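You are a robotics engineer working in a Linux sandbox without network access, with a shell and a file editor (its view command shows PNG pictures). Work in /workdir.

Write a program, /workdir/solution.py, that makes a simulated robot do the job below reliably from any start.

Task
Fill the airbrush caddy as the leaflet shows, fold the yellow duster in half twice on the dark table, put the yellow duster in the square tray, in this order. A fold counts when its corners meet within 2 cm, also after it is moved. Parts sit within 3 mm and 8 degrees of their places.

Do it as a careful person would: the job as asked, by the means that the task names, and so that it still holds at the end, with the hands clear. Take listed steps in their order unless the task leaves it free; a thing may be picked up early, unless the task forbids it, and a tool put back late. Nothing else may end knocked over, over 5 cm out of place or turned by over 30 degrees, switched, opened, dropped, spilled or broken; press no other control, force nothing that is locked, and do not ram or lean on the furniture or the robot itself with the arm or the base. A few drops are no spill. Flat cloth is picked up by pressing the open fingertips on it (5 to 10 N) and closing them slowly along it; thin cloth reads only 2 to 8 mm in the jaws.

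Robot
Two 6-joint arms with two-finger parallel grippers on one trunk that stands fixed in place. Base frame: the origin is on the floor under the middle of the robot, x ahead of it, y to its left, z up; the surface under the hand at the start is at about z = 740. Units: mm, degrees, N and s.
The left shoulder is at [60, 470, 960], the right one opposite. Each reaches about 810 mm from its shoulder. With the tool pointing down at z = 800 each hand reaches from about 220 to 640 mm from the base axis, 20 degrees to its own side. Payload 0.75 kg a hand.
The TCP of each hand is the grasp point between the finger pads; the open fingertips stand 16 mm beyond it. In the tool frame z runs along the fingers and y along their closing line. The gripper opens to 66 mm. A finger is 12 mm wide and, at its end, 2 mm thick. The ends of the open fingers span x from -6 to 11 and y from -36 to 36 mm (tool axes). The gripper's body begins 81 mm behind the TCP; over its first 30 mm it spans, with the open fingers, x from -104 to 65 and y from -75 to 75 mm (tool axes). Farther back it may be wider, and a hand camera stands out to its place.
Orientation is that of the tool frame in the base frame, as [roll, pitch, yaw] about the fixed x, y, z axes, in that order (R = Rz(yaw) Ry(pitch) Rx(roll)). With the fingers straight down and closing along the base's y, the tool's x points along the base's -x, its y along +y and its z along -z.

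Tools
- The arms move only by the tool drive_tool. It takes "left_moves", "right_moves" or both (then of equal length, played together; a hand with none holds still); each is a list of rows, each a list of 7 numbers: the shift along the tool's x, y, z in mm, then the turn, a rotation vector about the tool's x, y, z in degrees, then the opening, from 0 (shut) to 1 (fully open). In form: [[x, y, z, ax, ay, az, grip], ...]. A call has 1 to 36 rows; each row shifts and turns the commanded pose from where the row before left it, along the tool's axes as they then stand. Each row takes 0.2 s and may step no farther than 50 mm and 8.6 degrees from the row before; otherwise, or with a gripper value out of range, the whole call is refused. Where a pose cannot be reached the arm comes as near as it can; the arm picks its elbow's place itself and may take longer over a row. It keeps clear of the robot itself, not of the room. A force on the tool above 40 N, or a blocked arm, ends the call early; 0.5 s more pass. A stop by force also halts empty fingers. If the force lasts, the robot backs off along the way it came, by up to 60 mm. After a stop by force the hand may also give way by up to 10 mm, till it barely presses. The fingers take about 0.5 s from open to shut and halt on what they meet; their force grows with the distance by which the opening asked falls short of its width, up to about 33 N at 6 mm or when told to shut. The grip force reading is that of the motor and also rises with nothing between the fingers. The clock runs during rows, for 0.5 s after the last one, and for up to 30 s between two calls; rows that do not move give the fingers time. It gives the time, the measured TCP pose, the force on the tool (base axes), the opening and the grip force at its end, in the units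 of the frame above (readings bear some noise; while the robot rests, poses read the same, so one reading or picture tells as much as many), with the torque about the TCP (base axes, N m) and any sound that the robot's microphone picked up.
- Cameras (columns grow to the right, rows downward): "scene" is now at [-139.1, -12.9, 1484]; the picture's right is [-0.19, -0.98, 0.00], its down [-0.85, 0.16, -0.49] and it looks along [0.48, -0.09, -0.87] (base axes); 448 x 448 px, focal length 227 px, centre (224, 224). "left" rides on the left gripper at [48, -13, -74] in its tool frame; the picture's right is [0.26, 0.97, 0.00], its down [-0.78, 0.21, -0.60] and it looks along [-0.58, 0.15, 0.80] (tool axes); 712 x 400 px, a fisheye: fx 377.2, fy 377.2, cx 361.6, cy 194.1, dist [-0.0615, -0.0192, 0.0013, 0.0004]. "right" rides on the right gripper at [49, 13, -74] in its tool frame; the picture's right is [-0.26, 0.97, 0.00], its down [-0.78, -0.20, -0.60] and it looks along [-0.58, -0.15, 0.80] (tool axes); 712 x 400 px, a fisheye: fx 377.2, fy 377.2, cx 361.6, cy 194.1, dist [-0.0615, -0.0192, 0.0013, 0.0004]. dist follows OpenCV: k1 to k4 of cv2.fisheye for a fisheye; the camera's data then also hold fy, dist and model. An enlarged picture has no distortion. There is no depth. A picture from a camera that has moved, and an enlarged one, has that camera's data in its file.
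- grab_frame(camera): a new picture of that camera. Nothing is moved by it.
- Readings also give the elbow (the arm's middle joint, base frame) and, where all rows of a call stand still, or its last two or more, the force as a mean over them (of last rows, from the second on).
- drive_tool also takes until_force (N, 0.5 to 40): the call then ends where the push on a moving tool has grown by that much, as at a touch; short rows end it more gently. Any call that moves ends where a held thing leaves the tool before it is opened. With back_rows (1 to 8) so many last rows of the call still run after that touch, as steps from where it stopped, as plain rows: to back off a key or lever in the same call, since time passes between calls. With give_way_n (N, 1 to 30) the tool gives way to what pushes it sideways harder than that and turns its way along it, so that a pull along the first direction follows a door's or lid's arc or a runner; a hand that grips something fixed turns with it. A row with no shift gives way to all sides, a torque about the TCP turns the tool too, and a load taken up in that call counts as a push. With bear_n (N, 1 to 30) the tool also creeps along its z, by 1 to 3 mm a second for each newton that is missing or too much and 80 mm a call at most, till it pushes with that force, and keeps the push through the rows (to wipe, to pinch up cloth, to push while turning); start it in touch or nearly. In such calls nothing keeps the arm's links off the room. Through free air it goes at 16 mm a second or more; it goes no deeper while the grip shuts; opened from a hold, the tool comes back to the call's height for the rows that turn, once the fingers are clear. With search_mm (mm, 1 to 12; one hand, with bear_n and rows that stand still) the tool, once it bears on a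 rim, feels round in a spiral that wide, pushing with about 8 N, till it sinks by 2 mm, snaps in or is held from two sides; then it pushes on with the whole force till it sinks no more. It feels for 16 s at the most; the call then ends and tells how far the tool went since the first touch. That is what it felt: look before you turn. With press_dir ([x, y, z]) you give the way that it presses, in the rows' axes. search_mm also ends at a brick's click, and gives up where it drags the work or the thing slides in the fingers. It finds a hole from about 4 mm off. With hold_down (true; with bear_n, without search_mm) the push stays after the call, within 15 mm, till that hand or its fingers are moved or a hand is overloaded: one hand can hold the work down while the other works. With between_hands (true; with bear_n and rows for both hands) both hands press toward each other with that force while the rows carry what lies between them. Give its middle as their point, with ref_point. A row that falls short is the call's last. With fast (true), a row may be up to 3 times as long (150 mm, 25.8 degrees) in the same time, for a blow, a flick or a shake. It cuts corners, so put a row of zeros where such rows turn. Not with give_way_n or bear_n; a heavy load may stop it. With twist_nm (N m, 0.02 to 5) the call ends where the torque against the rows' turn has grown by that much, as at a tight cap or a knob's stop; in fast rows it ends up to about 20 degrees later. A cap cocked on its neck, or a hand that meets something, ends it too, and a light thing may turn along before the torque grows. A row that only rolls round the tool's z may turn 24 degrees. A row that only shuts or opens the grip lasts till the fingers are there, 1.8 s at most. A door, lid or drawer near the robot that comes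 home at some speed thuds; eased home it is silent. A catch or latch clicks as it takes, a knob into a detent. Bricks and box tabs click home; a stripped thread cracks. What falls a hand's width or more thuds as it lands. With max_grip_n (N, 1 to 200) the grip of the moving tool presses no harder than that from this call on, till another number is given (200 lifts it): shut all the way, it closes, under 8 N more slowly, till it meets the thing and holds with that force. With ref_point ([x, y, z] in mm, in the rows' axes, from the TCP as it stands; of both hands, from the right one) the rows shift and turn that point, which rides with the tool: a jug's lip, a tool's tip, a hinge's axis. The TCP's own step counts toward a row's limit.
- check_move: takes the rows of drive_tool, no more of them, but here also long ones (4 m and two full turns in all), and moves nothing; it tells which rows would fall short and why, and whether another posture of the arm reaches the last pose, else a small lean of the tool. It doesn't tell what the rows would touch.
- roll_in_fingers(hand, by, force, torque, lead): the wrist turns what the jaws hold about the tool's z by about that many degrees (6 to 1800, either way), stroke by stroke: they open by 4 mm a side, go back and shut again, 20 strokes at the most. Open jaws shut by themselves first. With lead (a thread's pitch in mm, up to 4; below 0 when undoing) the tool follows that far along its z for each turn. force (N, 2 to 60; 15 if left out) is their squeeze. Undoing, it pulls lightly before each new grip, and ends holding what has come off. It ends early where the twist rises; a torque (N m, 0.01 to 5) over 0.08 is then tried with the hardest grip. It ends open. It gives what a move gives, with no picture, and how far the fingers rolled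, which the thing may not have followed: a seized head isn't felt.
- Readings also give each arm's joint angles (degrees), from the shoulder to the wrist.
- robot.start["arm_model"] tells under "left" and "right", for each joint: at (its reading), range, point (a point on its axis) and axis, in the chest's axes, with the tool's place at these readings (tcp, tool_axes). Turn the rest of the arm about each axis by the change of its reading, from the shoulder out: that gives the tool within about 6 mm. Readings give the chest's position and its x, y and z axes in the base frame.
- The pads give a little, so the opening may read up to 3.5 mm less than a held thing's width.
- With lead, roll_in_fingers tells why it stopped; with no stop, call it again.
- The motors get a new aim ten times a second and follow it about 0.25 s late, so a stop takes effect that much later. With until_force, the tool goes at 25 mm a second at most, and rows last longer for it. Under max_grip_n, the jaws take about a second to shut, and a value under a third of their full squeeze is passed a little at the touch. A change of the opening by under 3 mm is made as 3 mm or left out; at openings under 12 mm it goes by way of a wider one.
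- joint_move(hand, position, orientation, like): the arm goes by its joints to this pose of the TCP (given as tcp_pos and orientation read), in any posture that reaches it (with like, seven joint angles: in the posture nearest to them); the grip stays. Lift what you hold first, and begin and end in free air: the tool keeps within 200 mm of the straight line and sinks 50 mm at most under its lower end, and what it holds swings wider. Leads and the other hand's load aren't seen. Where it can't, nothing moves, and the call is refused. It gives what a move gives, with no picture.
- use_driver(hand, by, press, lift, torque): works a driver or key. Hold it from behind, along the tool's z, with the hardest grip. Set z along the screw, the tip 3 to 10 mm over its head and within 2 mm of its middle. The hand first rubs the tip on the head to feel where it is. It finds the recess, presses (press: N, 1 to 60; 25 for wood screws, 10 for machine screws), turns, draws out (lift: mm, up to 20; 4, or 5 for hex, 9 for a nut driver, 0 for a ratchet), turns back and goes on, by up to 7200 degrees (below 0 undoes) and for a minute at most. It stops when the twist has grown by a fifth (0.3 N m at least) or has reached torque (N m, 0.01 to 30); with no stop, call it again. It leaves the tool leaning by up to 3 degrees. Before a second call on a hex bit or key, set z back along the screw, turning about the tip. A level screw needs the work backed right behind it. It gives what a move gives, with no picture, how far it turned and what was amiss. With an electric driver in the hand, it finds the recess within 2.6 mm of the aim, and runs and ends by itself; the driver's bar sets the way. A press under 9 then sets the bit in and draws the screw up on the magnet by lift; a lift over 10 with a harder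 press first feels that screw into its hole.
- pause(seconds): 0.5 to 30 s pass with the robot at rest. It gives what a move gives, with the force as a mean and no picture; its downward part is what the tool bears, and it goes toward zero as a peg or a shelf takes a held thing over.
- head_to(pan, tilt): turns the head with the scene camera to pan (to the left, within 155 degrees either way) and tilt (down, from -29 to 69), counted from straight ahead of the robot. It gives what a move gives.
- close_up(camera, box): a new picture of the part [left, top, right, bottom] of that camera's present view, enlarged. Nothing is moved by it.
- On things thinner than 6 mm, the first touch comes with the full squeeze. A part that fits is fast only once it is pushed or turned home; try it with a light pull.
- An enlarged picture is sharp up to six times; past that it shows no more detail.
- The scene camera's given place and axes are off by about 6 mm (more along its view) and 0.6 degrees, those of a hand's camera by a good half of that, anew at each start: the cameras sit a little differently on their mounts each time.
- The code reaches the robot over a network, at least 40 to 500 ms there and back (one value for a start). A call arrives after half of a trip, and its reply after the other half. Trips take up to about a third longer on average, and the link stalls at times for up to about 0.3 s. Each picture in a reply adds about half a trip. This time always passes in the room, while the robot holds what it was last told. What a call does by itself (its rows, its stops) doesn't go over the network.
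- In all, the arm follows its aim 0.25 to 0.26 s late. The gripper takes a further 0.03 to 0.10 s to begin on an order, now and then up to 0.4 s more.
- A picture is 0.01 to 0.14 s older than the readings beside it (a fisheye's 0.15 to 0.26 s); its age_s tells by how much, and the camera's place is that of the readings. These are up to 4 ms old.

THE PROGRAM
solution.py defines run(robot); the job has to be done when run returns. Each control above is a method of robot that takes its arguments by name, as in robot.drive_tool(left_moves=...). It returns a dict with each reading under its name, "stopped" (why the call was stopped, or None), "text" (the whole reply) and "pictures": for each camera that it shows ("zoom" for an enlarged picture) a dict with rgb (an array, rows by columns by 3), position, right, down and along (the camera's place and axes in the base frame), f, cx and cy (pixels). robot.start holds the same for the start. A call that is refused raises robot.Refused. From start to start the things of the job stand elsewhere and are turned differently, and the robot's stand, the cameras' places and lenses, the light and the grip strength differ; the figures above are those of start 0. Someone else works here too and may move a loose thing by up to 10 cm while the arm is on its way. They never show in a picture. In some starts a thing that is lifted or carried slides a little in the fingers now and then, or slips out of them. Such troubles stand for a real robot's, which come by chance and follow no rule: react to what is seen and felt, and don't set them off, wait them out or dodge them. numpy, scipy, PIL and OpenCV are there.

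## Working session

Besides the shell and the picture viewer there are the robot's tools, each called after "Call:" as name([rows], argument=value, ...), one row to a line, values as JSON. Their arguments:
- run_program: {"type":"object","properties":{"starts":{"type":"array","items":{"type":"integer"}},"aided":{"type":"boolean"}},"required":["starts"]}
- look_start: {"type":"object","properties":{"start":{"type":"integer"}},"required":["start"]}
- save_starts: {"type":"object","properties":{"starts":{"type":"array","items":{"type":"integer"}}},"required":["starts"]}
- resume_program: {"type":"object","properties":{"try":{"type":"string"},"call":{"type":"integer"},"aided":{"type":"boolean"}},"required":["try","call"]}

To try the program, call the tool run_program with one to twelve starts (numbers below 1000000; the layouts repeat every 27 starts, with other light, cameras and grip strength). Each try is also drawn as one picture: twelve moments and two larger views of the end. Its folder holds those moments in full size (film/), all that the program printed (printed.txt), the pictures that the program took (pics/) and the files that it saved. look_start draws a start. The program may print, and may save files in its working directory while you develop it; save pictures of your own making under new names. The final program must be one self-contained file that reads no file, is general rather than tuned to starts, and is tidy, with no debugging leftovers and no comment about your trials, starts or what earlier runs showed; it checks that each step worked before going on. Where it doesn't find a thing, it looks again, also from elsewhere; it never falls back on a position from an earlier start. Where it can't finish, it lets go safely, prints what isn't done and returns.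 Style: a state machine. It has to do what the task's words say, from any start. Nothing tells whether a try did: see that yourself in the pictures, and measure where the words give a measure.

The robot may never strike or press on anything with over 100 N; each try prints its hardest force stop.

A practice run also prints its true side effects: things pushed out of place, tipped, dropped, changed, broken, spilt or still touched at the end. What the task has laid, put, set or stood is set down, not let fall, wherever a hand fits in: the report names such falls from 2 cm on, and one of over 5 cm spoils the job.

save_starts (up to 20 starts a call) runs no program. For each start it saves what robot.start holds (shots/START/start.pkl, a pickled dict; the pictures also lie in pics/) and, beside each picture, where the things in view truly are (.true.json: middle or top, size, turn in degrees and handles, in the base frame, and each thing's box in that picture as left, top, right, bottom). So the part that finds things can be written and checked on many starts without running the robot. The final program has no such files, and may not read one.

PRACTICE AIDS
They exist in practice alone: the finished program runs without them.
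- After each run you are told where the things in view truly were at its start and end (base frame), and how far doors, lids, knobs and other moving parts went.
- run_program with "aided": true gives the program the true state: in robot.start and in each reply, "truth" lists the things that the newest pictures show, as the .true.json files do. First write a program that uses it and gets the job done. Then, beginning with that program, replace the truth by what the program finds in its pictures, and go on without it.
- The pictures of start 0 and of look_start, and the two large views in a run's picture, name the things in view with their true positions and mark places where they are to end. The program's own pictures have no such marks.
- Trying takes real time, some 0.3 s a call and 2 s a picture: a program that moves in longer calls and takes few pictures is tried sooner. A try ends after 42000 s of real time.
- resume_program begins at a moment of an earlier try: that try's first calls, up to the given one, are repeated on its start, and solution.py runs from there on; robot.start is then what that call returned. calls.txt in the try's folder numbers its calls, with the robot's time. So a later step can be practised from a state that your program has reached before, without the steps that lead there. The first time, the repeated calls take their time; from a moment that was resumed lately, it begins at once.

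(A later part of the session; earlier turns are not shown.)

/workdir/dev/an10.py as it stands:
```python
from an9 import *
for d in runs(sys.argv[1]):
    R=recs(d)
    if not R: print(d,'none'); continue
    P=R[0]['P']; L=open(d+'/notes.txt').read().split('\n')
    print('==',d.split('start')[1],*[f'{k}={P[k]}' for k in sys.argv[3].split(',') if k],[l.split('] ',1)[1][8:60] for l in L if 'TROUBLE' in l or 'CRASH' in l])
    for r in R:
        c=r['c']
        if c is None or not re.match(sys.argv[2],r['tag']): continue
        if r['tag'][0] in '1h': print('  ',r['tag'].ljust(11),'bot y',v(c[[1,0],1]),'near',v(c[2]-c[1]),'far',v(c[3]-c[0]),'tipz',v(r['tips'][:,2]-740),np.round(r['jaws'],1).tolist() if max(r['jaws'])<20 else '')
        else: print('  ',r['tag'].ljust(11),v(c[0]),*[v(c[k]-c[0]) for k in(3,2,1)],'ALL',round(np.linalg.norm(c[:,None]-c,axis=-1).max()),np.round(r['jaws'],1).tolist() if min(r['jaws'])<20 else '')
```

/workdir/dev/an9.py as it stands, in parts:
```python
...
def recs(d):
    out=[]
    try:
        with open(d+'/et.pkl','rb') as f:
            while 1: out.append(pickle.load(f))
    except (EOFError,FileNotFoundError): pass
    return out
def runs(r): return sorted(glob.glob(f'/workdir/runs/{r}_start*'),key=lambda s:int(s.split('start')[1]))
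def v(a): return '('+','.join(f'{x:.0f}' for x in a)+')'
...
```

```bash
cd /workdir; cat src/50_plan.py | sed -n 1,170p; cat dev/dry8.py; cd dev; python an10.py 028 '^(1 turned|1 half down)$' drop | cut -c1-150 | head -30
```

```text
# ---------------------------------------------------------------- planning

class World:
    """What is known of the table and the things on it."""

    def __init__(self, caddy):
        self.parts, self.duster, self.tray = {}, None, None
        self.disproved = []     # names and places of matches that a closer look did not bear out
        self.set_caddy(caddy)

    def set_caddy(self, caddy):
        self.caddy = Thing('caddy', CADDY, caddy, spread(0.15, 0.08))
        self.board = Thing('board', BOARD, caddy @ BOARD_FROM_CADDY)
        self.table = Thing('table', Block((-2000, -2000, 0), (2000, 2000, TABLE_Z)), np.eye(4))
        self.table_edge, self.board_edge = caddy[0, 3] - 297, caddy[1, 3] - 151
        # The hands stay off the wall behind the caddy, the leaflet stand beside it and the robot's own base.
        self.walls = [Thing('wall', Block((175, -2000, -10), (900, 2000, 900)), caddy),
                      Thing('leaflet', Block((0, -640, -20), (200, -155, 305)), caddy @ pose(turn(Y * 22), (14, 0, -10))),
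                      Thing('robot', Block((-500, -2000, 0), (176, 2000, 890)), np.eye(4))]

    @property
    def floors(self):
        """What things may stand on."""
        return [self.table, self.board, self.caddy] + ([self.tray] if self.tray else [])

    def place(self, name):
        """The pose of a part when it is in the caddy."""
        if name == 'airbrush':
            return self.caddy.T @ Caddy.GROOVE
        return self.caddy.T @ pose(position=(*KIT[name][2], Caddy.FLOOR))

    def error(self, part):
        """Distance and angle of a part from its place."""
        placed = part.at(self.place(part.name))
        return norm(part.middle - placed.middle), apart(part, placed)

    def fits(self, part):
        off, turned = self.error(part)
        return off < 2.7 and turned < 6

    def reachable(self, points):
        """Whether points are over the open table tops."""
        x, y, _ = np.moveaxis(carry(inverse(self.caddy.T), points), -1, 0)
        return (x > -300) & (x < np.where(y > -165, 170, 25))

    def others(self, name=None):
        return [part for part in self.parts.values() if part.name != name]

    def clearance(self, poses, cloud, skip=None, off_walls=0):
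        """Least distance of a cloud in the tool frame from everything, for each pose.
        The fingertips may come three times as near to what things stand on."""
        points = (cloud @ np.swapaxes(poses[:, :3, :3], 1, 2) + poses[:, None, :3, 3]).reshape(-1, 3)
        gap = np.full(len(points), 40.0)
        low = np.flatnonzero(points[:, 2] < TABLE_Z + 130)
        for thing in self.floors:
            gap[low] = np.minimum(gap[low], thing.distance(points[low]))
        gap *= np.tile(np.where(abs(cloud[:, 2] - Fingers.TIP + 4) < 7, 3, 1), len(poses))
        for thing in self.others(skip):
            near = low[((points[low] - thing.middle) ** 2).sum(1) < (thing.shape.reach + 30) ** 2]
            gap[near] = np.minimum(gap[near], thing.distance(points[near]))
        for thing in self.walls:
            gap[thing.distance(points) < off_walls] = -1
        return gap.reshape(len(poses), -1).min(1)

    def has_room(self, part):
        """Whether a part would lie flat at its pose, with room round it."""
        points = carry(part.T, part.shape.surface(8)[0])
        on_board = self.board.distance(points * (1, 1, 0) + Z * (BOARD_Z - 5)) < 0
        return on_board.all() == on_board.any() and all(other.distance(points).min() > 14 for other in self.others(part.name) + [self.caddy])

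    def free_spots(self, skip):
        """Roomy places on the board, or failing that on the duster, to put a part down for a new grip."""
        grid = np.stack(np.meshgrid(np.arange(-140, 0, 20), np.arange(-120, 121, 20), 0), -1).reshape(-1, 3)
        spots = [(point, 0) for point in carry(self.board.T, grid)]
        if self.duster is not None:
            middle = self.duster.middle
            spots += [(middle + (x, y, 0), 3) for x in range(-90, 91, 30) for y in range(-90, 91, 30)]
        points = np.array([point for point, _ in spots])
        room = np.min([thing.distance(points + 15 * Z) for thing in self.others(skip) + [self.caddy]], 0)
        chosen = []
        for index in np.argsort([extra * 30 - min(gap, 70) for gap, (_, extra) in zip(room, spots)]):
            if room[index] > 32 and all(norm(points[index] - other) > 75 for other, _ in chosen):
                chosen.append(spots[index])
        return chosen


PLAY = 8.0      # how much wider than a part the fingers open
PAD = np.array([3.5, 0, Fingers.TIP - 3.7])     # the point of the pads that a part's axis runs through
HAND_CAMERA = np.array([48.0, 0, -74])
OVER_GROOVE = 3.7       # the fingertips are on the caddy before the airbrush is at the bottom of its groove


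def hand_cloud(arm, opening):
    return np.vstack([Fingers(opening).points(), hand_points(arm.side)])


def load_cloud(arm, opening=0):
    """Points on a hand and on what it holds."""
    cloud = hand_cloud(arm, max(arm.opening, opening))
    return cloud if arm.held is None else np.vstack([cloud, carry(arm.held.T, arm.held.shape.surface(9)[0])])


class Holds:
    """The ways to hold a part, or only a given one: tool poses in its frame, widths and costs."""

    def __init__(self, shape, only=None):
        self.spins = np.array([pose(turn(Z * spin)) for spin in range(0, 1 if shape is AIRBRUSH else 360, 10)])
        if only:
            self.T, self.width, self.cost = only[0][None], np.array([only[1]]), np.zeros(1)
            return
        if shape is AIRBRUSH:
            leans, rolls = range(40, 141, 10), range(0, 360, 10)
            grips = [(BARREL_AXIS, 6.3, height, extra) for height, extra in ((-11, 0), (2, 0.3), (-28, 1.5), (36, 2))]
            grips.append((shifted(VALVE_AXIS, -Z * 1.6), 5.5, 20, 2.5))      # to roll it over from its other side
            options = [(grip, roll, side * lean) for grip in grips[:4] for roll in rolls for lean in leans for side in (1, -1)]
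            options += [(grips[4], roll, lean) for roll in (-90, 90) for lean in range(-180, 180, 4)]
        else:
            shoulder = shape.z[shape.r > shape.radius - 0.3].max()
            grips = [(np.eye(4), shape.radius, shoulder - below, extra) for below, extra in ((8, 0), (4, 0.5), (14, 0.3))]
            if shape.height > shoulder + 15:
                grips.append((np.eye(4), 8.2, shoulder + 10, 3))
            leans = (0, 8, 16, 24, 32, 38, 43, 47, 51, 55, 60, 67, 78, 90)
            options = [(grip, 0, lean) for grip in grips for lean in sorted({*leans, *np.negative(leans)})]
        T = np.array([axis @ pose(pointing(roll, lean), Z * height) @ pose(position=-PAD)
                      for (axis, _, height, _), roll, lean in options])
        width, cost = np.array([(2 * grip[1], grip[3]) for grip, _, _ in options]).T
        clouds = {w: np.vstack([Fingers(w + PLAY).points(), hand_points(1), hand_points(-1)]) for w in set(width)}
        free = np.array([shape.distance(carry(tool, clouds[w])).min() > 2 for tool, w in zip(T, width)])
        if shape is not AIRBRUSH and shape.height < 35:
            # Seen from straight above, a short part does not show how it leans.
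            sight = unit(T[:, :3, :3] @ HAND_CAMERA + T[:, :3, 3] - shape.middle)
            cost = cost + 2.5 * np.clip((sight[:, 2] - np.cos(20 * RAD)) / 0.04, 0, 1)
        self.T, self.width, self.cost = T[free], width[free], cost[free]


def posture_cost(arm, poses):
    """How awkward tool poses are for the arm; infinite where it can't take them."""
    q = arm.calibration.joints(poses)
    margin = arm.margin(q)
    cost = (np.maximum(1 - margin / (20, 6, 10, 40, 14, 14), 0) ** 2).sum(-1) * 3
    cost += (q[..., 3] / 110) ** 2 + (q[..., 5] / 170) ** 2 + (np.maximum(48 - q[..., 2], 0) / 16) ** 2
    return np.where(margin.min(-1) > 0, cost, np.inf)


def best_tools(world, arm, part, holds, wanted, needs_view):
    """For each wanted hold of a part at its pose: the least cost and the tool pose that has it."""
    poses = part.T @ holds.spins[:, None] @ holds.T[None]
    lean = np.arccos(np.clip(-poses[..., 2, 2], -1, 1)) / RAD
    camera_dip = -np.arcsin(np.clip(poses[..., 2, 0], -1, 1)) / RAD
    askew = np.arcsin(np.clip(abs(poses[..., 2, 1]), 0, 1)) / RAD
    cost = (lean / 40) ** 2 + (askew / 8) ** 2 + needs_view * np.minimum(np.maximum(camera_dip - 12, 0) / 8, 3) ** 2
    cost[(lean > 72) | (askew > 40) | ~wanted] = np.inf
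    open_ = np.isfinite(cost)
    cost[open_] += posture_cost(arm, poses[open_]) + 0.3 * posture_cost(arm, shifted(poses[open_], Z * 85))
    for width in set(holds.width):
        open_ = np.isfinite(cost) & (holds.width == width)
        if open_.any():
            gap = world.clearance(poses[open_], hand_cloud(arm, width + PLAY), part.name, 10)
            cost[open_] += np.where(gap > 2.5, np.maximum(10 - gap, 0) ** 2 / 8, np.inf)
    best, columns = cost.argmin(0), np.arange(len(holds.T))
    return cost[best, columns], poses[best, columns]


class Move:
    """One arm takes a part with one hold from where it is to a goal."""

    def __init__(self, cost, arm, part, width, pick, goal, place, final):
        self.cost, self.arm, self.part, self.width = cost, arm, part, width
from fake import *
CENTRES={0:(422,-174),1:(472,-124),2:(472,-74),3:(472,-174),4:(422,-74),5:(522,-24),6:(422,-24),8:(522,26),9:(472,-24),10:(522,-124),18:(422,27),21:(422,-124),26:(522,-124)}
RealCloth=Cloth
def fake_cloth(c,sx,sy,h=-1.3):
    d=object.__new__(RealCloth); k=np.array([(-1,-1,0),(1,-1,0),(1,1,0),(-1,1,0)])*(sx/2,sy/2,0)@turn(Z*h).T+(*c,741); d.corners=k; d.middle=k.mean(0); d.area=sx*sy; d.whole=True; d.size=np.array([sx,sy])
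    d.outline=np.vstack([np.linspace(k[i],k[(i+1)%4],200) for i in range(4)]); d.heading=h; return d
for k in('probe','mark','dump','save_job','record','seen','keep'): G[k]=lambda *a,**k:None
last={}
def cc(view,near,out,reach=0):
    if view is not None and view.hand is not None:
        arm=last['arm']; loc=carry(inverse(view.T),near); off=np.arctan2(norm(loc[:2]),loc[2]); L=arm.lens
        uv=unit(loc[:2])*off*(1+np.polyval([*L['dist'][::-1],0],off**2))*L['f']+(L['cx'],L['cy']); last.setdefault('v',[]).append(int(uv[1]))
    last['c']=near; return near
G['cloth_corner']=cc; G['cloth_rim']=lambda v,e:e[None]; Head.glance=lambda s,p:None
lk=Arm.look
def look(s,p): last['arm']=s; return lk(s,p)
Arm.look=look
lg,tk=Pinch.let_go,Pinch.take
def let(s): last['att']=s.attitudes.ravel().astype(int).tolist(); lg(s); s.arms[0].link.robot.width=0.
def take(s,p): s.arms[0].link.robot.width=4; tk(s,p); last['grip']=s.leans.astype(int).tolist()+[int(a.q[4]) for a in s.arms]
Pinch.let_go,Pinch.take=let,take
def lo(s,t):
    for a in s.arms: park(s.world,a)
Job.look_over=lo
import traceback
def after(s,t,state): out.append(f"FAIL {t} "+' '.join(x.name+str(x.lineno) for x in traceback.extract_tb(t.__traceback__)[2:7])); [park(None,a) for a in s.arms]; return s.see_duster
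Job.after=after
exec(sys.argv[1]) if len(sys.argv)>1 else 0
for n,c in CENTRES.items():
    if len(sys.argv)>2 and str(n) not in sys.argv[2].split(','): continue
    open('notes.txt','w'); t0=time.time()
    f=Fake('005_start6'); job=Job(f); job.world=w=World(pose(None,(c[0]+130,c[1]+314,750))); tray=Thing('tray',TRAY,pose(None,(c[0],c[1]-271,740))); G['find_tray']=lambda v:tray
    for name in Job.PARTS: w.parts[name]=Thing(name,shape_of(name),w.place(name))
    job.placed=list(Job.PARTS)
    for a in job.arms: park(None,a); a.calibrated=True
    y=np.clip(-160,c[1]-271+141,c[1]+163-139)+66; x=max(c[0]-25,422); out=[]; y2=np.clip(-60,c[1]-271+220,c[1]+163-105)
    seq=[fake_cloth((c[0]+12,c[1]+27) if n==26 else c,263,260),fake_cloth((x,y),260,133,0),fake_cloth((max(c[0]-167+48,335)+67,y2),135,133,0),fake_cloth((c[0],c[1]-271),135,135)]
    def nxt(v):
        if 'grip' in last: out.append(f"{last['grip']}{last['att']} v{last.get('v')}")
        last.clear(); return seq.pop(0)
    G['Cloth']=nxt
    job.run(job.see_duster)
    print(n,c,' | '.join(out).replace(', ',','),round(f.t),round(time.time()-t0),flush=True)
== 1965 drop=(0, 6, 12, 0, 0) ['fold_again a pose is out of reach', 'fold_again the duster is not in the fingers', 'fold_again the duster is not in th
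   1 turned    bot y (-181,-180) near (13,-11,218) far (11,2,237) tipz (248,247) [2.0, 2.2]
   1 half down bot y (-146,-162) near (12,113,103) far (11,137,111) tipz (113,111) [2.0, 2.0]
== 1971 drop=(0, 12, 20, 0, 0) ["fold_once the duster's corner is not seen", "fold_once the duster's corner is not seen", "fold_once the duster's corn
== 2009 drop=(0, 20, 6, 0, 0) ['fold_again only one layer is in the fingers', 'fold_again only one layer is in the fingers']
   1 turned    bot y (-150,-158) near (0,-18,234) far (-8,-9,234) tipz (249,249) [2.4, 2.2]
   1 half down bot y (-156,-150) near (-3,142,112) far (-12,133,113) tipz (111,112) [2.4, 2.2]
== 2051 drop=(0, 6, 12, 0, 0) []
   1 turned    bot y (-172,-159) near (-10,-1,238) far (-17,-15,234) tipz (243,247) [2.1, 2.1]
   1 half down bot y (-167,-156) near (-6,143,113) far (-15,132,117) tipz (114,114) [1.8, 2.1]
== 2057 drop=(0, 12, 20, 0, 0) []
   1 turned    bot y (-146,-192) near (0,-9,235) far (-1,31,230) tipz (249,249) [2.4, 2.2]
   1 half down bot y (-145,-147) near (2,142,115) far (-9,139,113) tipz (116,111) [2.2, 2.2]
== 2086 drop=(0, 20, 6, 0, 0) []
   1 turned    bot y (-175,-172) near (10,1,235) far (2,-3,238) tipz (250,244) [2.5, 2.8]
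   1 half down bot y (-168,-160) near (-1,147,113) far (-9,138,113) tipz (113,113) [2.5, 2.8]
== 2114 drop=(0, 6, 12, 0, 0) []
   1 turned    bot y (-122,-117) near (-1,2,234) far (-6,-6,236) tipz (251,251) [2.2, 2.6]
   1 half down bot y (-114,-100) near (-9,149,112) far (-13,131,113) tipz (113,112) [2.2, 2.6]
== 2145 drop=(0, 12, 20, 0, 0) []
   1 turned    bot y (-167,-166) near (0,6,237) far (-5,4,238) tipz (246,247) [2.0, 2.2]
   1 half down bot y (-152,-152) near (0,143,114) far (-5,142,114) tipz (114,113) [2.0, 2.2]
== 2176 drop=(0, 20, 6, 0, 0) ['fold_again only one layer is in the fingers', 'fold_again only one layer is in the fingers']
   1 turned    bot y (-178,-181) near (3,1,235) far (-3,4,237) tipz (250,246) [2.0, 2.3]
   1 half down bot y (-163,-165) near (4,138,118) far (-3,140,116) tipz (118,114) [2.0, 2.3]
== 2205 drop=(0, 6, 12, 0, 0) ['fill the fingers do not get round the nozzle pot']
   1 turned    bot y (-118,-151) near (-2,0,235) far (-2,34,230) tipz (247,251) [2.1, 2.6]
   1 half down bot y (-109,-109) near (2,147,111) far (-6,141,113) tipz (112,112) [2.1, 2.6]
== 2237 drop=(0, 12, 20, 0, 0) ['fill the large colour cup is not where it was expect', 'fill the large colour cup is not where it was expect', 'fill 
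   1 turned    bot y (-160,-178) near (-4,-15,235) far (-8,-1,237) tipz (247,250) [2.2, 2.2]
```

```bash
cd /workdir/dev; cat an9.py | head -30; cat > an11.py <<'E'
from an9 import *
for d in runs(sys.argv[1]):
    R=recs(d)
    if not R: continue
    P=R[0]['P']; by={r['tag']:r for r in R}
    if '2 opened' not in by or '2 laid' not in by: continue
    l,o=by['2 laid'],by['2 opened']; t=l['tips'][1]
    print(d.split('start')[1],'op',P['opening'][2],'drop',P['drop'][2],'tipz',v(l['tips'][:,2]-740),'laid c1,c2-tip',v(l['c'][1]-t),v(l['c'][2]-t),'opened',v(o['c'][1]-t),v(o['c'][2]-t),'seen-c0',v(l['extra']['corners'][1]-l['c'][0]),'att',l['extra']['attitudes'].ravel())
E
python an11.py 028; cat ../src/40_arm.py | sed -n '/^class Head/,$p' | head -120
```

```text
import pickle,glob,sys,re,numpy as np
np.set_printoptions(linewidth=200,suppress=True,precision=0)
def recs(d):
    out=[]
    try:
        with open(d+'/et.pkl','rb') as f:
            while 1: out.append(pickle.load(f))
    except (EOFError,FileNotFoundError): pass
    return out
def runs(r): return sorted(glob.glob(f'/workdir/runs/{r}_start*'),key=lambda s:int(s.split('start')[1]))
def v(a): return '('+','.join(f'{x:.0f}' for x in a)+')'
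if __name__=='__main__':
  for d in runs(sys.argv[1]):
    R=recs(d); P=R[0]['P']; print('==',d.split('start')[1],*[f'{k}={P[k]}' for k in sys.argv[3].split(',')]); L=open(d+'/notes.txt').read().split('\n')
    print('   ',[l.split('] ',1)[1][:70] for l in L if 'TROUBLE' in l or 'STOPPED' in l and 'held' not in l or 'not seen' in l or 'CRASH' in l])
    for r in R:
        c=r['c']
        if c is None or not re.match(sys.argv[2],r['tag']): continue
        if r['tag'][0] in '1h': print('  ',r['tag'].ljust(9),'near',v(c[2]-c[1]),'far',v(c[3]-c[0]),' c2-tip',v(c[2]-r['tips'][0]),v(c[3]-r['tips'][1]),np.round(r['jaws'],1).tolist())
        else: print('  ',r['tag'].ljust(9),v(c[0]),*[v(c[k]-c[0]) for k in(3,2,1)],'ALL',round(np.linalg.norm(c[:,None]-c,axis=-1).max()),np.round(r['jaws'],1).tolist())
2009 op 37 drop 6 tipz (17,15) laid c1,c2-tip (-1,-10,-0) (-2,-8,2) opened (-17,-8,-11) (-19,-7,-3) seen-c0 (14,21,1) att [ 48.   0. -12.   0.]
2051 op 44 drop 12 tipz (21,21) laid c1,c2-tip (-1,-12,2) (2,17,18) opened (-17,-13,-2) (-17,6,2) seen-c0 (29,17,-2) att [ 48.   0. -12.   0.]
2057 op 44 drop 20 tipz (28,30) laid c1,c2-tip (-2,-2,9) (-2,3,1) opened (-21,-2,-21) (-20,4,-20) seen-c0 (28,38,-3) att [ 48.   0. -12.   0.]
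2086 op 44 drop 6 tipz (14,15) laid c1,c2-tip (0,-12,5) (-2,1,0) opened (-10,-12,-4) (-11,-1,-8) seen-c0 (43,21,-8) att [ 44.   0. -12.   0.]
2114 op 37 drop 12 tipz (20,19) laid c1,c2-tip (-2,-6,-1) (16,23,-10) opened (-17,1,-16) (11,26,-16) seen-c0 (26,-11,1) att [ 36.   0. -20.   0.]
2145 op 37 drop 20 tipz (27,28) laid c1,c2-tip (-2,-9,5) (48,44,-22) opened (-18,-9,-20) (51,44,-25) seen-c0 (16,26,1) att [ 32.   0. -24.   0.]
2176 op 37 drop 6 tipz (15,15) laid c1,c2-tip (-1,-5,9) (0,-14,21) opened (-23,-7,-3) (-27,-13,-0) seen-c0 (42,-26,1) att [ 32.   0. -32.   0.]
2205 op 44 drop 12 tipz (19,21) laid c1,c2-tip (-0,-12,1) (-0,-8,1) opened (-18,-7,-15) (-22,-7,-12) seen-c0 (42,-12,1) att [ 36.   0. -20.   0.]
2237 op 44 drop 20 tipz (29,28) laid c1,c2-tip (-2,-4,-1) (14,18,-17) opened (-22,16,-26) (19,27,-25) seen-c0 (25,21,1) att [ 36.   0. -20.   0.]
2266 op 44 drop 6 tipz (15,15) laid c1,c2-tip (-1,-11,4) (-1,-5,2) opened (-9,-15,-4) (-5,-12,-5) seen-c0 (30,-2,1) att [ 36.   0. -20.   0.]
```

```bash
cd /workdir; cat src/40_arm.py; grep -n "^class\|^def" src/30_vision.py src/50_plan.py src/35_scene.py
```

```text
# -------------------------------------------------------------------- arms

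class Trouble(Exception):
    """A step did not work as planned."""


class Link:
    """The robot's controls and its newest readings."""

    def __init__(self, robot):
        self.robot, self.readings = robot, robot.start

    def call(self, control, **arguments):
        try:
            reply = getattr(self.robot, control)(**arguments)
        except self.robot.Refused as refusal:
            raise Trouble(f'{control} was refused: {refusal}') from refusal
        if 'left_tcp_pos' in reply:
            self.readings = reply
        return reply


def hinge(axis, degrees):
    """Rotations about one base axis, for any array of angles."""
    cross = np.cross(np.eye(3), axis)
    radians = np.asarray(degrees)[..., None, None] * RAD
    return np.eye(3) + np.sin(radians) * cross + (1 - np.cos(radians)) * cross @ cross


class Chain:
    """An arm's kinematics as its motors read them. Works on stacks of poses and of joint angles."""
    UPPER_ARM, FOREARM, HAND = np.array([59.55, 0, 300]), 300.0, 199.74

    def __init__(self, side):
        self.side, self.shoulder = side, np.array([60, 470 * side, 960.0])

    def forward(self, q):
        q = np.moveaxis(q, -1, 0)
        upper = hinge(Z, -self.side * q[0]) @ hinge(Y, q[1])
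        fore = upper @ hinge(Y, q[2])
        tool = fore @ hinge(Z, -self.side * q[3]) @ hinge(Y, q[4]) @ hinge(Z, -self.side * q[5])
        T = np.tile(np.eye(4), q.shape[1:] + (1, 1))
        T[..., :3, :3] = tool
        T[..., :3, 3] = self.shoulder + upper @ self.UPPER_ARM + fore[..., 2] * self.FOREARM + tool[..., 2] * self.HAND
        return T

    def joints(self, T):
        """Joint angles with the elbow up; the elbow is straight where the pose is out of reach."""
        x, y, z = np.moveaxis(T[..., :3, 3] - T[..., :3, 2] * self.HAND - self.shoulder, -1, 0)
        upper, crook = norm(self.UPPER_ARM), np.arctan2(self.UPPER_ARM[0], self.UPPER_ARM[2])
        cosine = (x * x + y * y + z * z - upper ** 2 - self.FOREARM ** 2) / (2 * upper * self.FOREARM)
        bend = np.arccos(np.clip(cosine, -1, 1))
        lift = np.arctan2(np.hypot(x, y), z) - np.arctan2(self.FOREARM * np.sin(bend), upper + self.FOREARM * np.cos(bend))
        swivel = np.arctan2(y, x)
        wrist = hinge(Y, -(lift + bend) / RAD) @ hinge(Z, -swivel / RAD) @ T[..., :3, :3]
        return np.stack([-self.side * swivel, lift - crook, bend + crook,
                         -self.side * np.arctan2(wrist[..., 1, 2], wrist[..., 0, 2]),
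                         np.arccos(np.clip(wrist[..., 2, 2], -1, 1)),
                         -self.side * np.arctan2(wrist[..., 2, 1], -wrist[..., 2, 0])], -1) / RAD


class Calibration:
    """A Kalman filter for how the true hand and its camera lie off the readings."""
    OFFSET, SAG, BASE, MOUNT, LOCAL = slice(0, 6), slice(6, 12), slice(12, 18), slice(18, 24), slice(24, 30)
    LOCAL_DOUBT = spread(1.5, 0.3)

    def __init__(self, chain, mount):
        self.chain, self.mount, self.state = chain, mount, np.zeros(30)
        self.doubt = block_diag(np.eye(6) * 2.0 ** 2, np.eye(6) * 0.6 ** 2, spread([7, 7, 3], [0.25, 0.25, 0.7]),
                                spread([2.2, 2.2, 5.5], 0.35, mount[:3, :3]), self.LOCAL_DOUBT)

    def bend(self, q, state):
        """What the true joint angles have over the read ones: offsets, and sag under the arm's weight."""
        _, upper, elbow, roll, pitch, _ = np.moveaxis(q * RAD, -1, 0)
        fore = upper + elbow
        loads = [0 * fore, 0.6 * (np.sin(upper + 0.2) + np.sin(fore)), np.sin(fore),
                 np.sin(fore) * np.sin(roll) * np.sin(pitch),
                 np.cos(fore) * np.sin(pitch) + np.sin(fore) * np.cos(roll) * np.cos(pitch), 0 * fore]
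        return state[self.OFFSET] + state[self.SAG] * np.stack(loads, -1)

    def base(self, state):
        shoulder = pose(position=self.chain.shoulder)
        return twisted(shoulder, state[self.BASE]) @ inverse(shoulder)

    def tool(self, q, state=None):
        state = self.state if state is None else state
        return twisted(self.base(state) @ self.chain.forward(q + self.bend(q, state)), state[self.LOCAL])

    def joints(self, T):
        true = self.chain.joints(inverse(self.base(self.state)) @ twisted(T, -self.state[self.LOCAL]))
        return true - self.bend(true - self.bend(true, self.state), self.state)

    def camera(self, q, state=None):
        state = self.state if state is None else state
        return self.tool(q, state) @ twisted(self.mount, state[self.MOUNT])

    def sensitivity(self, apparent):
        """How the state changes `apparent(state)`, a pose."""
        now = apparent(self.state)
        return np.array([twist_between(now, apparent(self.state + 0.01 * e)) / 0.01 for e in np.eye(30)]).T

    def learn(self, H, doubt, twist, information):
        """Take in that a thing, expected with covariance `doubt`, was seen off by `twist`."""
        weight = np.linalg.inv(doubt)
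        gain = self.doubt @ H.T @ weight
        self.state = self.state - gain @ twist
        self.doubt = self.doubt - gain @ (doubt - np.linalg.inv(weight + information)) @ gain.T

    def wander(self, travel):
        """The error that the joint model leaves changes as the arm moves."""
        keep = np.ones(30)
        keep[self.LOCAL] = np.exp(-travel / 400 - 0.002)
        self.state, self.doubt = self.state * keep, self.doubt * np.outer(keep, keep)
        self.doubt[self.LOCAL, self.LOCAL] += self.LOCAL_DOUBT * (1 - keep[-1] ** 2)


def eased(count):
    t = np.arange(1, count + 1) / count
    return t * t * (3 - 2 * t)


def row_count(A, B, pace):
    """How many rows an eased move takes at a share of the top speed."""
    twist = twist_between(A, B)
    return int(np.ceil(1 + 1.5 * max(norm(twist[:3]) / 45, norm(twist[3:]) / 8) / pace))


def straight(A, B, pace=0.6, count=None):
    twist = twist_between(A, B)
    return np.array([twisted(A, twist * t) for t in eased(count or row_count(A, B, pace))])


class Arm:
    """One arm. Poses are true tool poses in the world; routes are lists of read joint angles."""
    LOWEST = np.array([-150, -90, 19, -160, 8, -172])
    HIGHEST = np.array([150, 68.5, 165, 160, 122, 172])
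    STIFFNESS = 1.4     # N m per degree
    WIDEST, LEAST_STEP = 66.0, 0.025

    def __init__(self, link, name):
        self.link, self.name, self.side = link, name, 1 if name == 'left' else -1
        self.chain = Chain(self.side)
        self.lens = link.robot.start['pictures'][name]
        self.calibration = Calibration(self.chain, inverse(self.read_pose()) @ camera_pose(self.lens))
        self.calibrated, self.knows_duster, self.last_look = False, False, self.q
        # Friction: what each joint reads over its command after moving down (row 0) or up (row 1).
        self.lag = np.array([[0.3, 1.8, 1.1, 0.25, 0.15, 0.35], [-0.3, 0.2, 0.1, -0.25, -0.15, -0.35]])
        self.aim, self.aim_known = self.chain.forward(self.q - self.lag.mean(0)), False
        self.grip, self.held, self.parked = 1.0, None, False
        self.tones = np.float32([5.25, -0.04, 0])

    def read(self, key):
        return self.link.readings[f'{self.name}_{key}']

    def read_pose(self):
        return pose(Rotation.from_euler('xyz', self.read('orientation'), degrees=True).as_matrix(), self.read('tcp_pos'))

    @property
    def q(self):
        coarse = np.delete(np.array(self.read('joint angles'), float), 2)
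        fine = self.chain.joints(self.read_pose())
        return fine if abs(fine - coarse).max() < 2 else coarse

    @property
    def T(self):
        return self.calibration.tool(self.q)

    def uncertainty(self, T):
        """The standard deviation of the tool's place at a pose, in mm."""
        q = self.calibration.joints(T)
        H = self.calibration.sensitivity(lambda state: self.calibration.tool(q, state))[:3]
        return np.sqrt(np.linalg.eigvalsh(H @ self.calibration.doubt @ H.T)[-1])

    @property
    def opening(self):
        return self.read('opening')

    def margin(self, q):
        """Degrees to the nearest limit of each joint."""
        return np.minimum(q - self.LOWEST, self.HIGHEST - q)

    def route(self, poses):
        q = self.calibration.joints(poses)
        if self.margin(q).min() < -1.4 or abs(np.diff(np.vstack([self.q, q]), axis=0)).max() > 60:
            raise Trouble('a pose is out of reach')
        return q

    def aims(self, route, relax):
        """Commanded poses that lead the joints along a route in spite of their friction.
        With `relax`, joints that have no way to go are commanded so that they stay well stuck."""
        lag, before, out = self.q - self.chain.joints(self.aim), self.q, []
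        if relax:
            lag[2:] = self.lag.mean(0)[2:]
        for q in route:
            moving = abs(q - before) > self.LEAST_STEP
            lag = np.where(moving, self.lag[(q > before) * 1, np.arange(6)], lag)
            before = np.where(moving, q, before)
            out.append(self.chain.forward(before - lag))
        return out

    def learn_lag(self, before, route):
        """Update the friction estimate from where a free move ended."""
        lag = self.q - self.chain.joints(self.aim)
        steps = np.diff(np.vstack([before, route]), axis=0)
        for joint, asked in enumerate(steps.T):
            tail = np.cumsum(asked[::-1])
            if abs(tail).max() > self.LEAST_STEP:
                up = int(tail[np.argmax(abs(tail) > self.LEAST_STEP)] > 0)
                change = lag[joint] - self.lag[up, joint]
                self.lag[up, joint] += 0.6 * change
                self.lag[1 - up, joint] += 0.3 * change * (len(route) > 8)
        middle, half = self.lag.mean(0), np.maximum((self.lag[0] - self.lag[1]) / 2, 0.02)
        self.lag = middle + np.outer((1, -1), half)

    def follow(self, route, opening=None, free=True, **options):
        return drive({self: route}, opening, free, **options)

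    def move(self, T, opening=None, pace=0.6, free=True, **options):
        """Go straight to a pose."""
        return self.follow(self.route(straight(self.T, T, pace)), opening, free, **options)

    def miss(self, T, point):
        """How far a point of the tool is from where the pose T would put it."""
        return carry(T, point) - carry(self.T, point)

    def settle(self, T, point=(0, 0, 10), within=0.6, tries=3):
        """Correct the pose until a point of the tool is in its place."""
        if norm(twist_between(self.T, T)[3:]) > 1.5:
            self.move(T, pace=0.3)
        settle({self: carry(T, point)}, point, within, tries)

    def levers(self, q, point):
        """How a point of the tool moves for a degree of each joint."""
        places = [carry(self.calibration.tool(q + step), point) for step in np.vstack([np.zeros(6), np.eye(6) / 10])]
        return 10 * (places[1:] - places[0]).T

    def nudge(self, point, goal):
        """A short route that takes a point of the tool to a goal; the wrist, which sticks, is left alone."""
        J = self.levers(self.q, point)[:, :3]
        step = np.r_[np.linalg.solve(J.T @ J + 0.3 * np.eye(3), J.T @ (goal - carry(self.T, point))), 0, 0, 0]
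        return self.q + step * np.array([[0.5], [1]])

    def shoulder_step(self, point, goal):
        """The step of the two shoulder joints, which alone move smoothly, that takes a point of the tool to the height
        and bearing of a goal; and by how much it then falls short of the goal."""
        step, outward = np.zeros(6), unit((goal - self.chain.shoulder) * (1, 1, 0))
        for _ in range(2):
            *turns, short = np.linalg.solve(np.c_[self.levers(self.q + step, point)[:, :2], outward],
                                            goal - carry(self.calibration.tool(self.q + step), point))
            step[:2] += turns
        return step, short

    def line_up(self, point, goal, height):
        """Hold a point of the tool at a height over a goal, so that the shoulder's lift alone lowers it onto that."""
        for _ in range(7):
            (step, short), J = self.shoulder_step(point, goal), self.levers(self.q, point)
            note('  line', short, step[0] * norm(J[:, 0]), carry(self.T, point)[2] - goal[2], self.q - self.chain.joints(self.aim))  # dev
            if abs(short) < 0.55 and abs(step[0]) * norm(J[:, 0]) < 0.4:
                return
            fixes = np.array([np.linalg.solve(J[:, [0, 1, joint]], goal - carry(self.T, point) - J @ step) for joint in (2, 3, 4)])
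            joint = 2 + np.argmin(abs(fixes[:, 2]) * (3, 1.3, 1))
            away = np.zeros(6)
            if abs(short) >= 0.55:
                step[[0, 1, joint]] += np.clip(fixes[joint - 2], -3, 3)
                # A joint that sticks ends where it should only at the end of a brisk move.
                away[joint] = 1.3 * np.sign(J[2, joint])
            step[1] += height / J[2, 1]
            step[1] *= abs(step[1] * J[2, 1]) > 2
            self.follow(self.q + step + np.outer((1, 1, 0) if away.any() else (0,), away), relax=True)

    def jump(self, q):
        """Go by joint_move, which also tells the commanded pose anew."""
        aim = self.chain.forward(q - self.lag.mean(0))
        reply = self.link.call('joint_move', hand=self.name, position=aim[:3, 3].tolist(),
                               orientation=Rotation.from_matrix(aim[:3, :3]).as_euler('xyz', degrees=True).tolist(),
                               like=np.insert(q, 2, 0).tolist())
        self.aim, self.aim_known = aim, not reply['stopped']

    def spring(self, force, T):
        """How far the soft joints must be asked beyond a pose to push with a force on what the tool touches there."""
        return force @ self.levers(self.calibration.joints(T), np.zeros(3)) / RAD / 1000 / self.STIFFNESS

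    def check_hold(self, width):
        if self.opening < width - 6:
            name, self.held = self.held.name, None
            raise Trouble(f'the {name} has slipped from the fingers')

    def set_opening(self, opening, **options):
        self.follow([self.q], opening, False, **options)

    def look(self, points):
        """An enlarged picture of the hand camera that holds the points."""
        self.calibration.wander(abs(self.q - self.last_look) @ (8, 8, 6, 4, 4, 2))
        self.last_look = self.q
        T, lens = self.calibration.camera(self.q), self.lens
        local = carry(inverse(T), points)
        off_axis = np.minimum(np.arctan2(norm(local[:, :2]), local[:, 2]), 1.0)
        radius = off_axis * (1 + np.polyval([*lens['dist'][::-1], 0], off_axis ** 2))
        uv = unit(local[:, :2]) * radius[:, None] * lens['f'] + (lens['cx'], lens['cy'])
        size = np.array(lens['rgb'].shape[1::-1])
        half = np.minimum(np.clip(np.ptp(uv, axis=0).max() / 2 + 6, 65, 260), size / 2)
        centre = np.clip((uv.min(0) + uv.max(0)) / 2, half, size - half)
        box = np.r_[centre - half, centre + half].astype(int).tolist()
        picture = self.link.call('close_up', camera=self.name, box=box)['pictures']['zoom']
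        view = View(picture['rgb'], picture['f'], (picture['cx'], picture['cy']), T,
                    Thing('fingers', Fingers(self.opening), self.T))
        balance(view, self.tones)
        return view

    def observe(self, view, thing, others=(), least=0.5):
        """Find a thing near its expected pose, and learn about the arm from it. Gives the thing as seen, or None."""
        calibration, q = self.calibration, self.q
        seen_from_camera = inverse(view.T) @ thing.T
        H = calibration.sensitivity(lambda state: calibration.camera(q, state) @ seen_from_camera)
        doubt = H @ calibration.doubt @ H.T + thing.doubt
        found = search(thing, view, doubt, others)
        if found.found < least or found.count < 20:
            return None
        if surprise(thing.T, found.T, doubt) < 45:
            calibration.learn(H, doubt, twist_between(thing.T, found.T), found.information / 4)
        correction = calibration.camera(q) @ inverse(view.T)
        view.T, view.hand = calibration.camera(q), view.hand.at(self.T)
        seen = thing.at(correction @ found.T)
        seen.doubt = np.linalg.inv(np.linalg.inv(thing.doubt) + found.information / 20) + spread(0.7, 0.7)
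        return seen

    def find_fingertips(self):
        """Learn where the hand camera sits from the fingertips in its picture."""
        calibration, tips = self.calibration, Thing('fingertips', Fingertips(self.opening), np.eye(4))
        view = self.look(carry(self.T, [(x, y, 16) for x in (-25, 20) for y in (-55, 55)]))
        view.T, view.hand = twisted(calibration.mount, calibration.state[calibration.MOUNT]), None
        H = calibration.sensitivity(lambda state: twisted(calibration.mount, state[calibration.MOUNT]) @ inverse(view.T))
        doubt = H @ calibration.doubt @ H.T + spread(0.15, 0.2)
        found = search(tips, view, doubt)
        if found.found > 0.6:
            calibration.learn(H, doubt, twist_between(tips.T, found.T), found.information / 4)
        return found.found > 0.6


def drive(routes, opening=None, free=True, expect_stop=False, relax=False, **options):
    """Play routes of equal length for one or both arms. `opening` is one width or one for each row."""
    arms = list(routes)
    link, before = arms[0].link, [arm.q for arm in arms]
    aims = [arm.aims(routes[arm], relax) for arm in arms]
    rows = [[] for _ in arms]
    for index, goals in enumerate(zip(*aims)):
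        twists = [twist_between(arm.aim, goal) for arm, goal in zip(arms, goals)]
        pieces = int(max(max(norm(twist[:3]) / 49, norm(twist[3:]) / 8.5) for twist in twists)) + 1
        for arm, twist, moves in zip(arms, twists, rows):
            if opening is not None:
                arm.grip = float(np.clip(np.broadcast_to(opening, len(aims[0]))[index] / arm.WIDEST, 0, 1))
            for _ in range(pieces):
                moves.append([*(twist[:3] @ arm.aim[:3, :3] / pieces), *(twist[3:] @ arm.aim[:3, :3] / pieces), arm.grip])
                arm.aim = twisted(arm.aim, twist / pieces)
    for arm, moves in zip(arms, rows):
        moves.append([0, 0, 0, 0, 0, 0, arm.grip])
        arm.parked = False
    calls = np.array_split(np.array(rows), (len(rows[0]) + 35) // 36, axis=1)
    for call in calls:
        try:
            reply = link.call('drive_tool', **options, **{f'{arm.name}_moves': moves.tolist() for arm, moves in zip(arms, call)})
            short = max(map(float, re.findall(r'short by ([\d.]+) mm', reply['text'])), default=0)
            stopped = reply['stopped'] or (short > 4 and 'a pose was not reached')
        except Trouble as refusal:
            stopped = str(refusal)
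        if stopped:
            for arm in arms:
                arm.aim, arm.aim_known = arm.chain.forward(arm.q - arm.lag.mean(0)), False
            if expect_stop:
                return stopped
            raise Trouble(f'the move was stopped: {stopped}')
    if free:
        for arm, q in zip(arms, before):
            arm.learn_lag(q, routes[arm])
    return None


def settle(goals, point, within, tries, weights=(1, 1, 0.5)):
    """Correct one or both arms until a point of each tool is at its goal."""
    for _ in range(tries):
        routes = {arm: arm.nudge(point, goal) for arm, goal in goals.items()
                  if norm((goal - carry(arm.T, point)) * weights) >= within}
        if routes:
            drive(routes)
src/30_vision.py:5:def camera_pose(picture):
src/30_vision.py:10:def tones(rgb):
src/30_vision.py:38:def density(image, material):
src/30_vision.py:43:class Colours(dict):
src/30_vision.py:66:def sample(image, uv):
src/30_vision.py:72:class View:
src/30_vision.py:193:class Patch:
src/30_vision.py:233:def peaks(score, apart, count):
src/30_vision.py:239:def picture_jacobian(view, T, points):
src/30_vision.py:248:def follow_shift(view, T, points, shift, doubt):
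src/30_vision.py:258:class Fit:
src/30_vision.py:265:def fit(thing, views, doubt, others=(), start=None, reaches=(5, 3.5, 2.5, 2, 1.5)):
src/30_vision.py:293:def surprise(A, B, doubt):
src/30_vision.py:299:def align(thing, view, doubt, reach, others, trials):
src/30_vision.py:321:def search(thing, view, doubt, others=()):
src/50_plan.py:5:class World:
src/50_plan.py:95:def hand_cloud(arm, opening):
src/50_plan.py:99:def load_cloud(arm, opening=0):
src/50_plan.py:105:class Holds:
src/50_plan.py:138:def posture_cost(arm, poses):
src/50_plan.py:147:def best_tools(world, arm, part, holds, wanted, needs_view):
src/50_plan.py:166:class Move:
src/50_plan.py:174:class Planner:
src/50_plan.py:260:def raised(T, height):
src/50_plan.py:264:def travel_route(world, arm, goal, opening, margin=12):
src/50_plan.py:288:def travel(world, arm, goal, opening=None, margin=12):
src/50_plan.py:301:def clear_above(world, arm, T, cloud, skip=None, least=25):
src/50_plan.py:307:def viewpoint(world, arm, target, distance, heading, lean=0, room=50):
src/35_scene.py:5:class Head:
src/35_scene.py:74:def find_caddy(view):
src/35_scene.py:102:def board_tones(view, world):
src/35_scene.py:112:def balance(view, reference):
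src/35_scene.py:120:def attitudes(shape):
src/35_scene.py:128:def lowered(world, thing, eye):
src/35_scene.py:138:def wobble(world, thing):
src/35_scene.py:150:def merit_of(view, thing, others=()):
src/35_scene.py:157:def oddness(world, thing):
src/35_scene.py:163:def end_for_end(thing):
src/35_scene.py:169:def apart(a, b):
src/35_scene.py:174:def right_way_up(view, thing, others=()):
src/35_scene.py:195:class Finder:
src/35_scene.py:275:class Flat:
src/35_scene.py:285:def yellow_outline(view, low, high, height):
src/35_scene.py:299:def cloth_rim(view, near, reach=50):
src/35_scene.py:304:def cloth_corner(view, near, outward, reach=50):
src/35_scene.py:314:class Cloth:
src/35_scene.py:349:def find_tray(view):
```

```bash
cd /workdir; sed -n 1,72p src/35_scene.py; sed -n '/^def hand_points/,/^class/p' src/20_shapes.py; sed -n '/^class Fingers/,/^class Fingertips/p' src/20_shapes.py; sed -n '/^def pointing/,/^def /p' src/10_geometry.py; sed -n '/^def calibrate_over_duster/,/^def /p' src/*.py
```

```text
# --------------------------------------------------------------- the scene

class Head:
    """The scene camera, with the correction that makes the table level in its pictures."""
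    DOUBT = spread(7, 0.7)

    def __init__(self, link):
        self.link, self.correction, self.tones = link, np.eye(4), np.float32([5.25, -0.04, 0])
        self.f = link.robot.start['pictures']['scene']['f']
        self.eye = np.array(link.robot.start['pictures']['scene']['position'])

    def survey(self, target, columns=3, rows=2, f=1200):
        """Turn to a point and join enlarged pictures into one view."""
        way = target - self.eye
        self.link.call('head_to', pan=float(bearing(way)), tilt=float(np.clip(90 - angle(way, -Z), 0, 68)))
        tile = int(round(448 * self.f / f))
        left, top = 224 - columns * tile // 2, 224 - rows * tile // 2
        boxes = [[left + i * tile, top + j * tile, left + (i + 1) * tile, top + (j + 1) * tile]
                 for j in range(rows) for i in range(columns)]
        view = self.stitch([self.link.call('close_up', camera='scene', box=box)['pictures']['zoom'] for box in boxes], columns)
        self.T = view.T
        return view

    def glance(self, points):
        """One enlarged picture that holds the points, without turning the head."""
        uv = View(np.zeros((1, 1, 3), np.uint8), self.f, (224, 224), self.T).project(points)
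        half = max(np.ptp(uv, axis=0).max() / 2 + 2, 38)
        centre = np.clip((uv.min(0) + uv.max(0)) / 2, half, 448 - half)
        box = np.r_[centre - half, centre + half].astype(int).tolist()
        view = self.stitch([self.link.call('close_up', camera='scene', box=box)['pictures']['zoom']], 1)
        balance(view, self.tones)
        return view

    def stitch(self, tiles, columns):
        """Join tiles, each brought to the exposure of its neighbours."""
        def gain(a, b):
            return np.median((a.mean(0) + 2) / (b.mean(0) + 2))
        images = [tile['rgb'].astype(np.float32) for tile in tiles]
        for k, image in enumerate(images):
            gains = [gain(images[k - columns][-2:], image[:2])] if k >= columns else []
            if k % columns:
                gains.append(gain(images[k - 1][:, -2:].swapaxes(0, 1), image[:, :2].swapaxes(0, 1)))
            image *= np.mean(gains or 1)
        rgb = np.vstack([np.hstack(images[k:k + columns]) for k in range(0, len(images), columns)])
        first = tiles[0]
        return View(rgb.clip(0, 255).astype(np.uint8), first['f'], (first['cx'], first['cy']),
                    camera_pose(first) @ self.correction)

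    def confirms(self, view, world):
        """Whether the caddy is still where it was."""
        caddy = world.caddy
        found = search(caddy, view, spread([2, 2, 0.3], [0.05, 0.05, 1]), world.others())
        return found.found > 0.5 and norm(twist_between(caddy.T, found.T) * (1, 1, 0, 0, 0, 2)) < 2

    def level(self, view, caddy):
        """Fit the caddy and its board, and correct the camera so that they lie flat. Gives the caddy's pose."""
        both = Compound([(CADDY, np.eye(4)), (BOARD, BOARD_FROM_CADDY)], (-91, 0, 0), 230)
        for shape, reaches in ((CADDY, (7, 5, 3.5, 2.5)), (both, (5, 3.5, 2.5, 2, 1.5)), (both, (2, 1.5))):
            H = lever(caddy[:3, 3] - view.eye)
            doubt = H @ self.DOUBT @ H.T + spread([60, 60, 0.1], [0.01, 0.01, 10])
            found = fit(Thing('caddy', shape, caddy), [view], doubt, reaches=reaches)
            if found.found < 0.4:
                raise Trouble('the caddy is not seen')
            error = self.DOUBT @ H.T @ np.linalg.solve(doubt, twist_between(caddy, found.T))
            level = twisted(view.T, -error)
            seen = level @ inverse(view.T) @ found.T
            caddy = pose(turn(Z * bearing(seen[:3, 0])), (*seen[:2, 3], BOARD_Z))
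            self.correction, view.T = self.correction @ inverse(view.T) @ level, level
        return caddy

def hand_points(side):
    """Points on the rail, the hand camera, the mount opposite it and the wrist."""
    rail = [(x, y, -81) for x in (-22, -7, 7, 22) for y in np.linspace(-76, 76, 11)]
    plate = [(x, y, -107) for x in (-36, 36) for y in np.linspace(-76, 76, 11)]
    camera = [(x, y - 15 * side, z) for x, z in ((42, -83), (48, -74), (57, -70), (63, -78), (68, -87))
              for y in (-10, 0, 10)]
    mount = [(x, y, z) for x, z in ((-37, -86), (-60, -112), (-74, -106), (-87, -100), (-100, -94), (-114, -118))
             for y in (-21, -7, 7, 21)]
    wrist = [(x, y, z) for x in (-30, 30) for y in (-30, 0, 30) for z in (-135, -170, -205)]
    return np.array(rail + plate + camera + mount + wrist, float)


class Thing:
class Fingers:
    """Both fingers at one opening, in the tool frame."""
    TIP = 16.0
    DEPTHS = np.array([0, 58, 64, 76, 85, 97.0])
    BACK = np.array([-1, -21.5, -27, -31, -22, -22.0])
    FRONT = np.array([8.5, 20.7, 29, 32, 22, 22.0])
    middle, reach = -Z * 33, 85

    def __init__(self, opening):
        self.half = opening / 2 + 0.5

    def section(self, depth):
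        """Spans in x and in |y| at a depth behind the fingertips."""
        return (np.interp(depth, self.DEPTHS, self.BACK), np.interp(depth, self.DEPTHS, self.FRONT),
                self.half + 0.09 * depth, self.half + np.minimum(2.9 + 0.41 * depth, 27))

    def distance(self, points):
        x, y, depth = points[..., 0], abs(points[..., 1]), self.TIP - points[..., 2]
        back, front, inner, outer = self.section(np.clip(depth, 0, None))
        return np.max([back - x, x - front, inner - y, y - outer, -depth], 0)

    def points(self):
        out = []
        for depth in (0, 5, 10, 16, 23, 30, 38, 46, 55, 64, 76, 88):
            back, front, inner, outer = self.section(depth)
            for x in np.linspace(back, front, 2 + depth // 20):
                out += [(x, side * y, self.TIP - depth) for side in (1, -1) for y in (inner, outer)]
        return np.array(out)


class Fingertips:
def pointing(heading, lean=0.0):
    """Tool axes: fingers down, then leaning towards a heading, camera behind."""
    return turn(Z * heading) @ turn(-Y * lean) @ np.diag([-1.0, 1.0, -1.0])
def calibrate_over_duster(world, arm):
    """Extend what is known of the arm to its postures over the duster."""
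    for turned, lean in ((0, 0), (-50 * arm.side, 15)):
        hover(world, arm, world.duster.middle, 260, turned, lean)
        arm.observe(arm.look(world.duster.corners), world.duster.landmark(), world.others())
    arm.knows_duster = True


def weighed(world, view, guess, shift, tilt):
```

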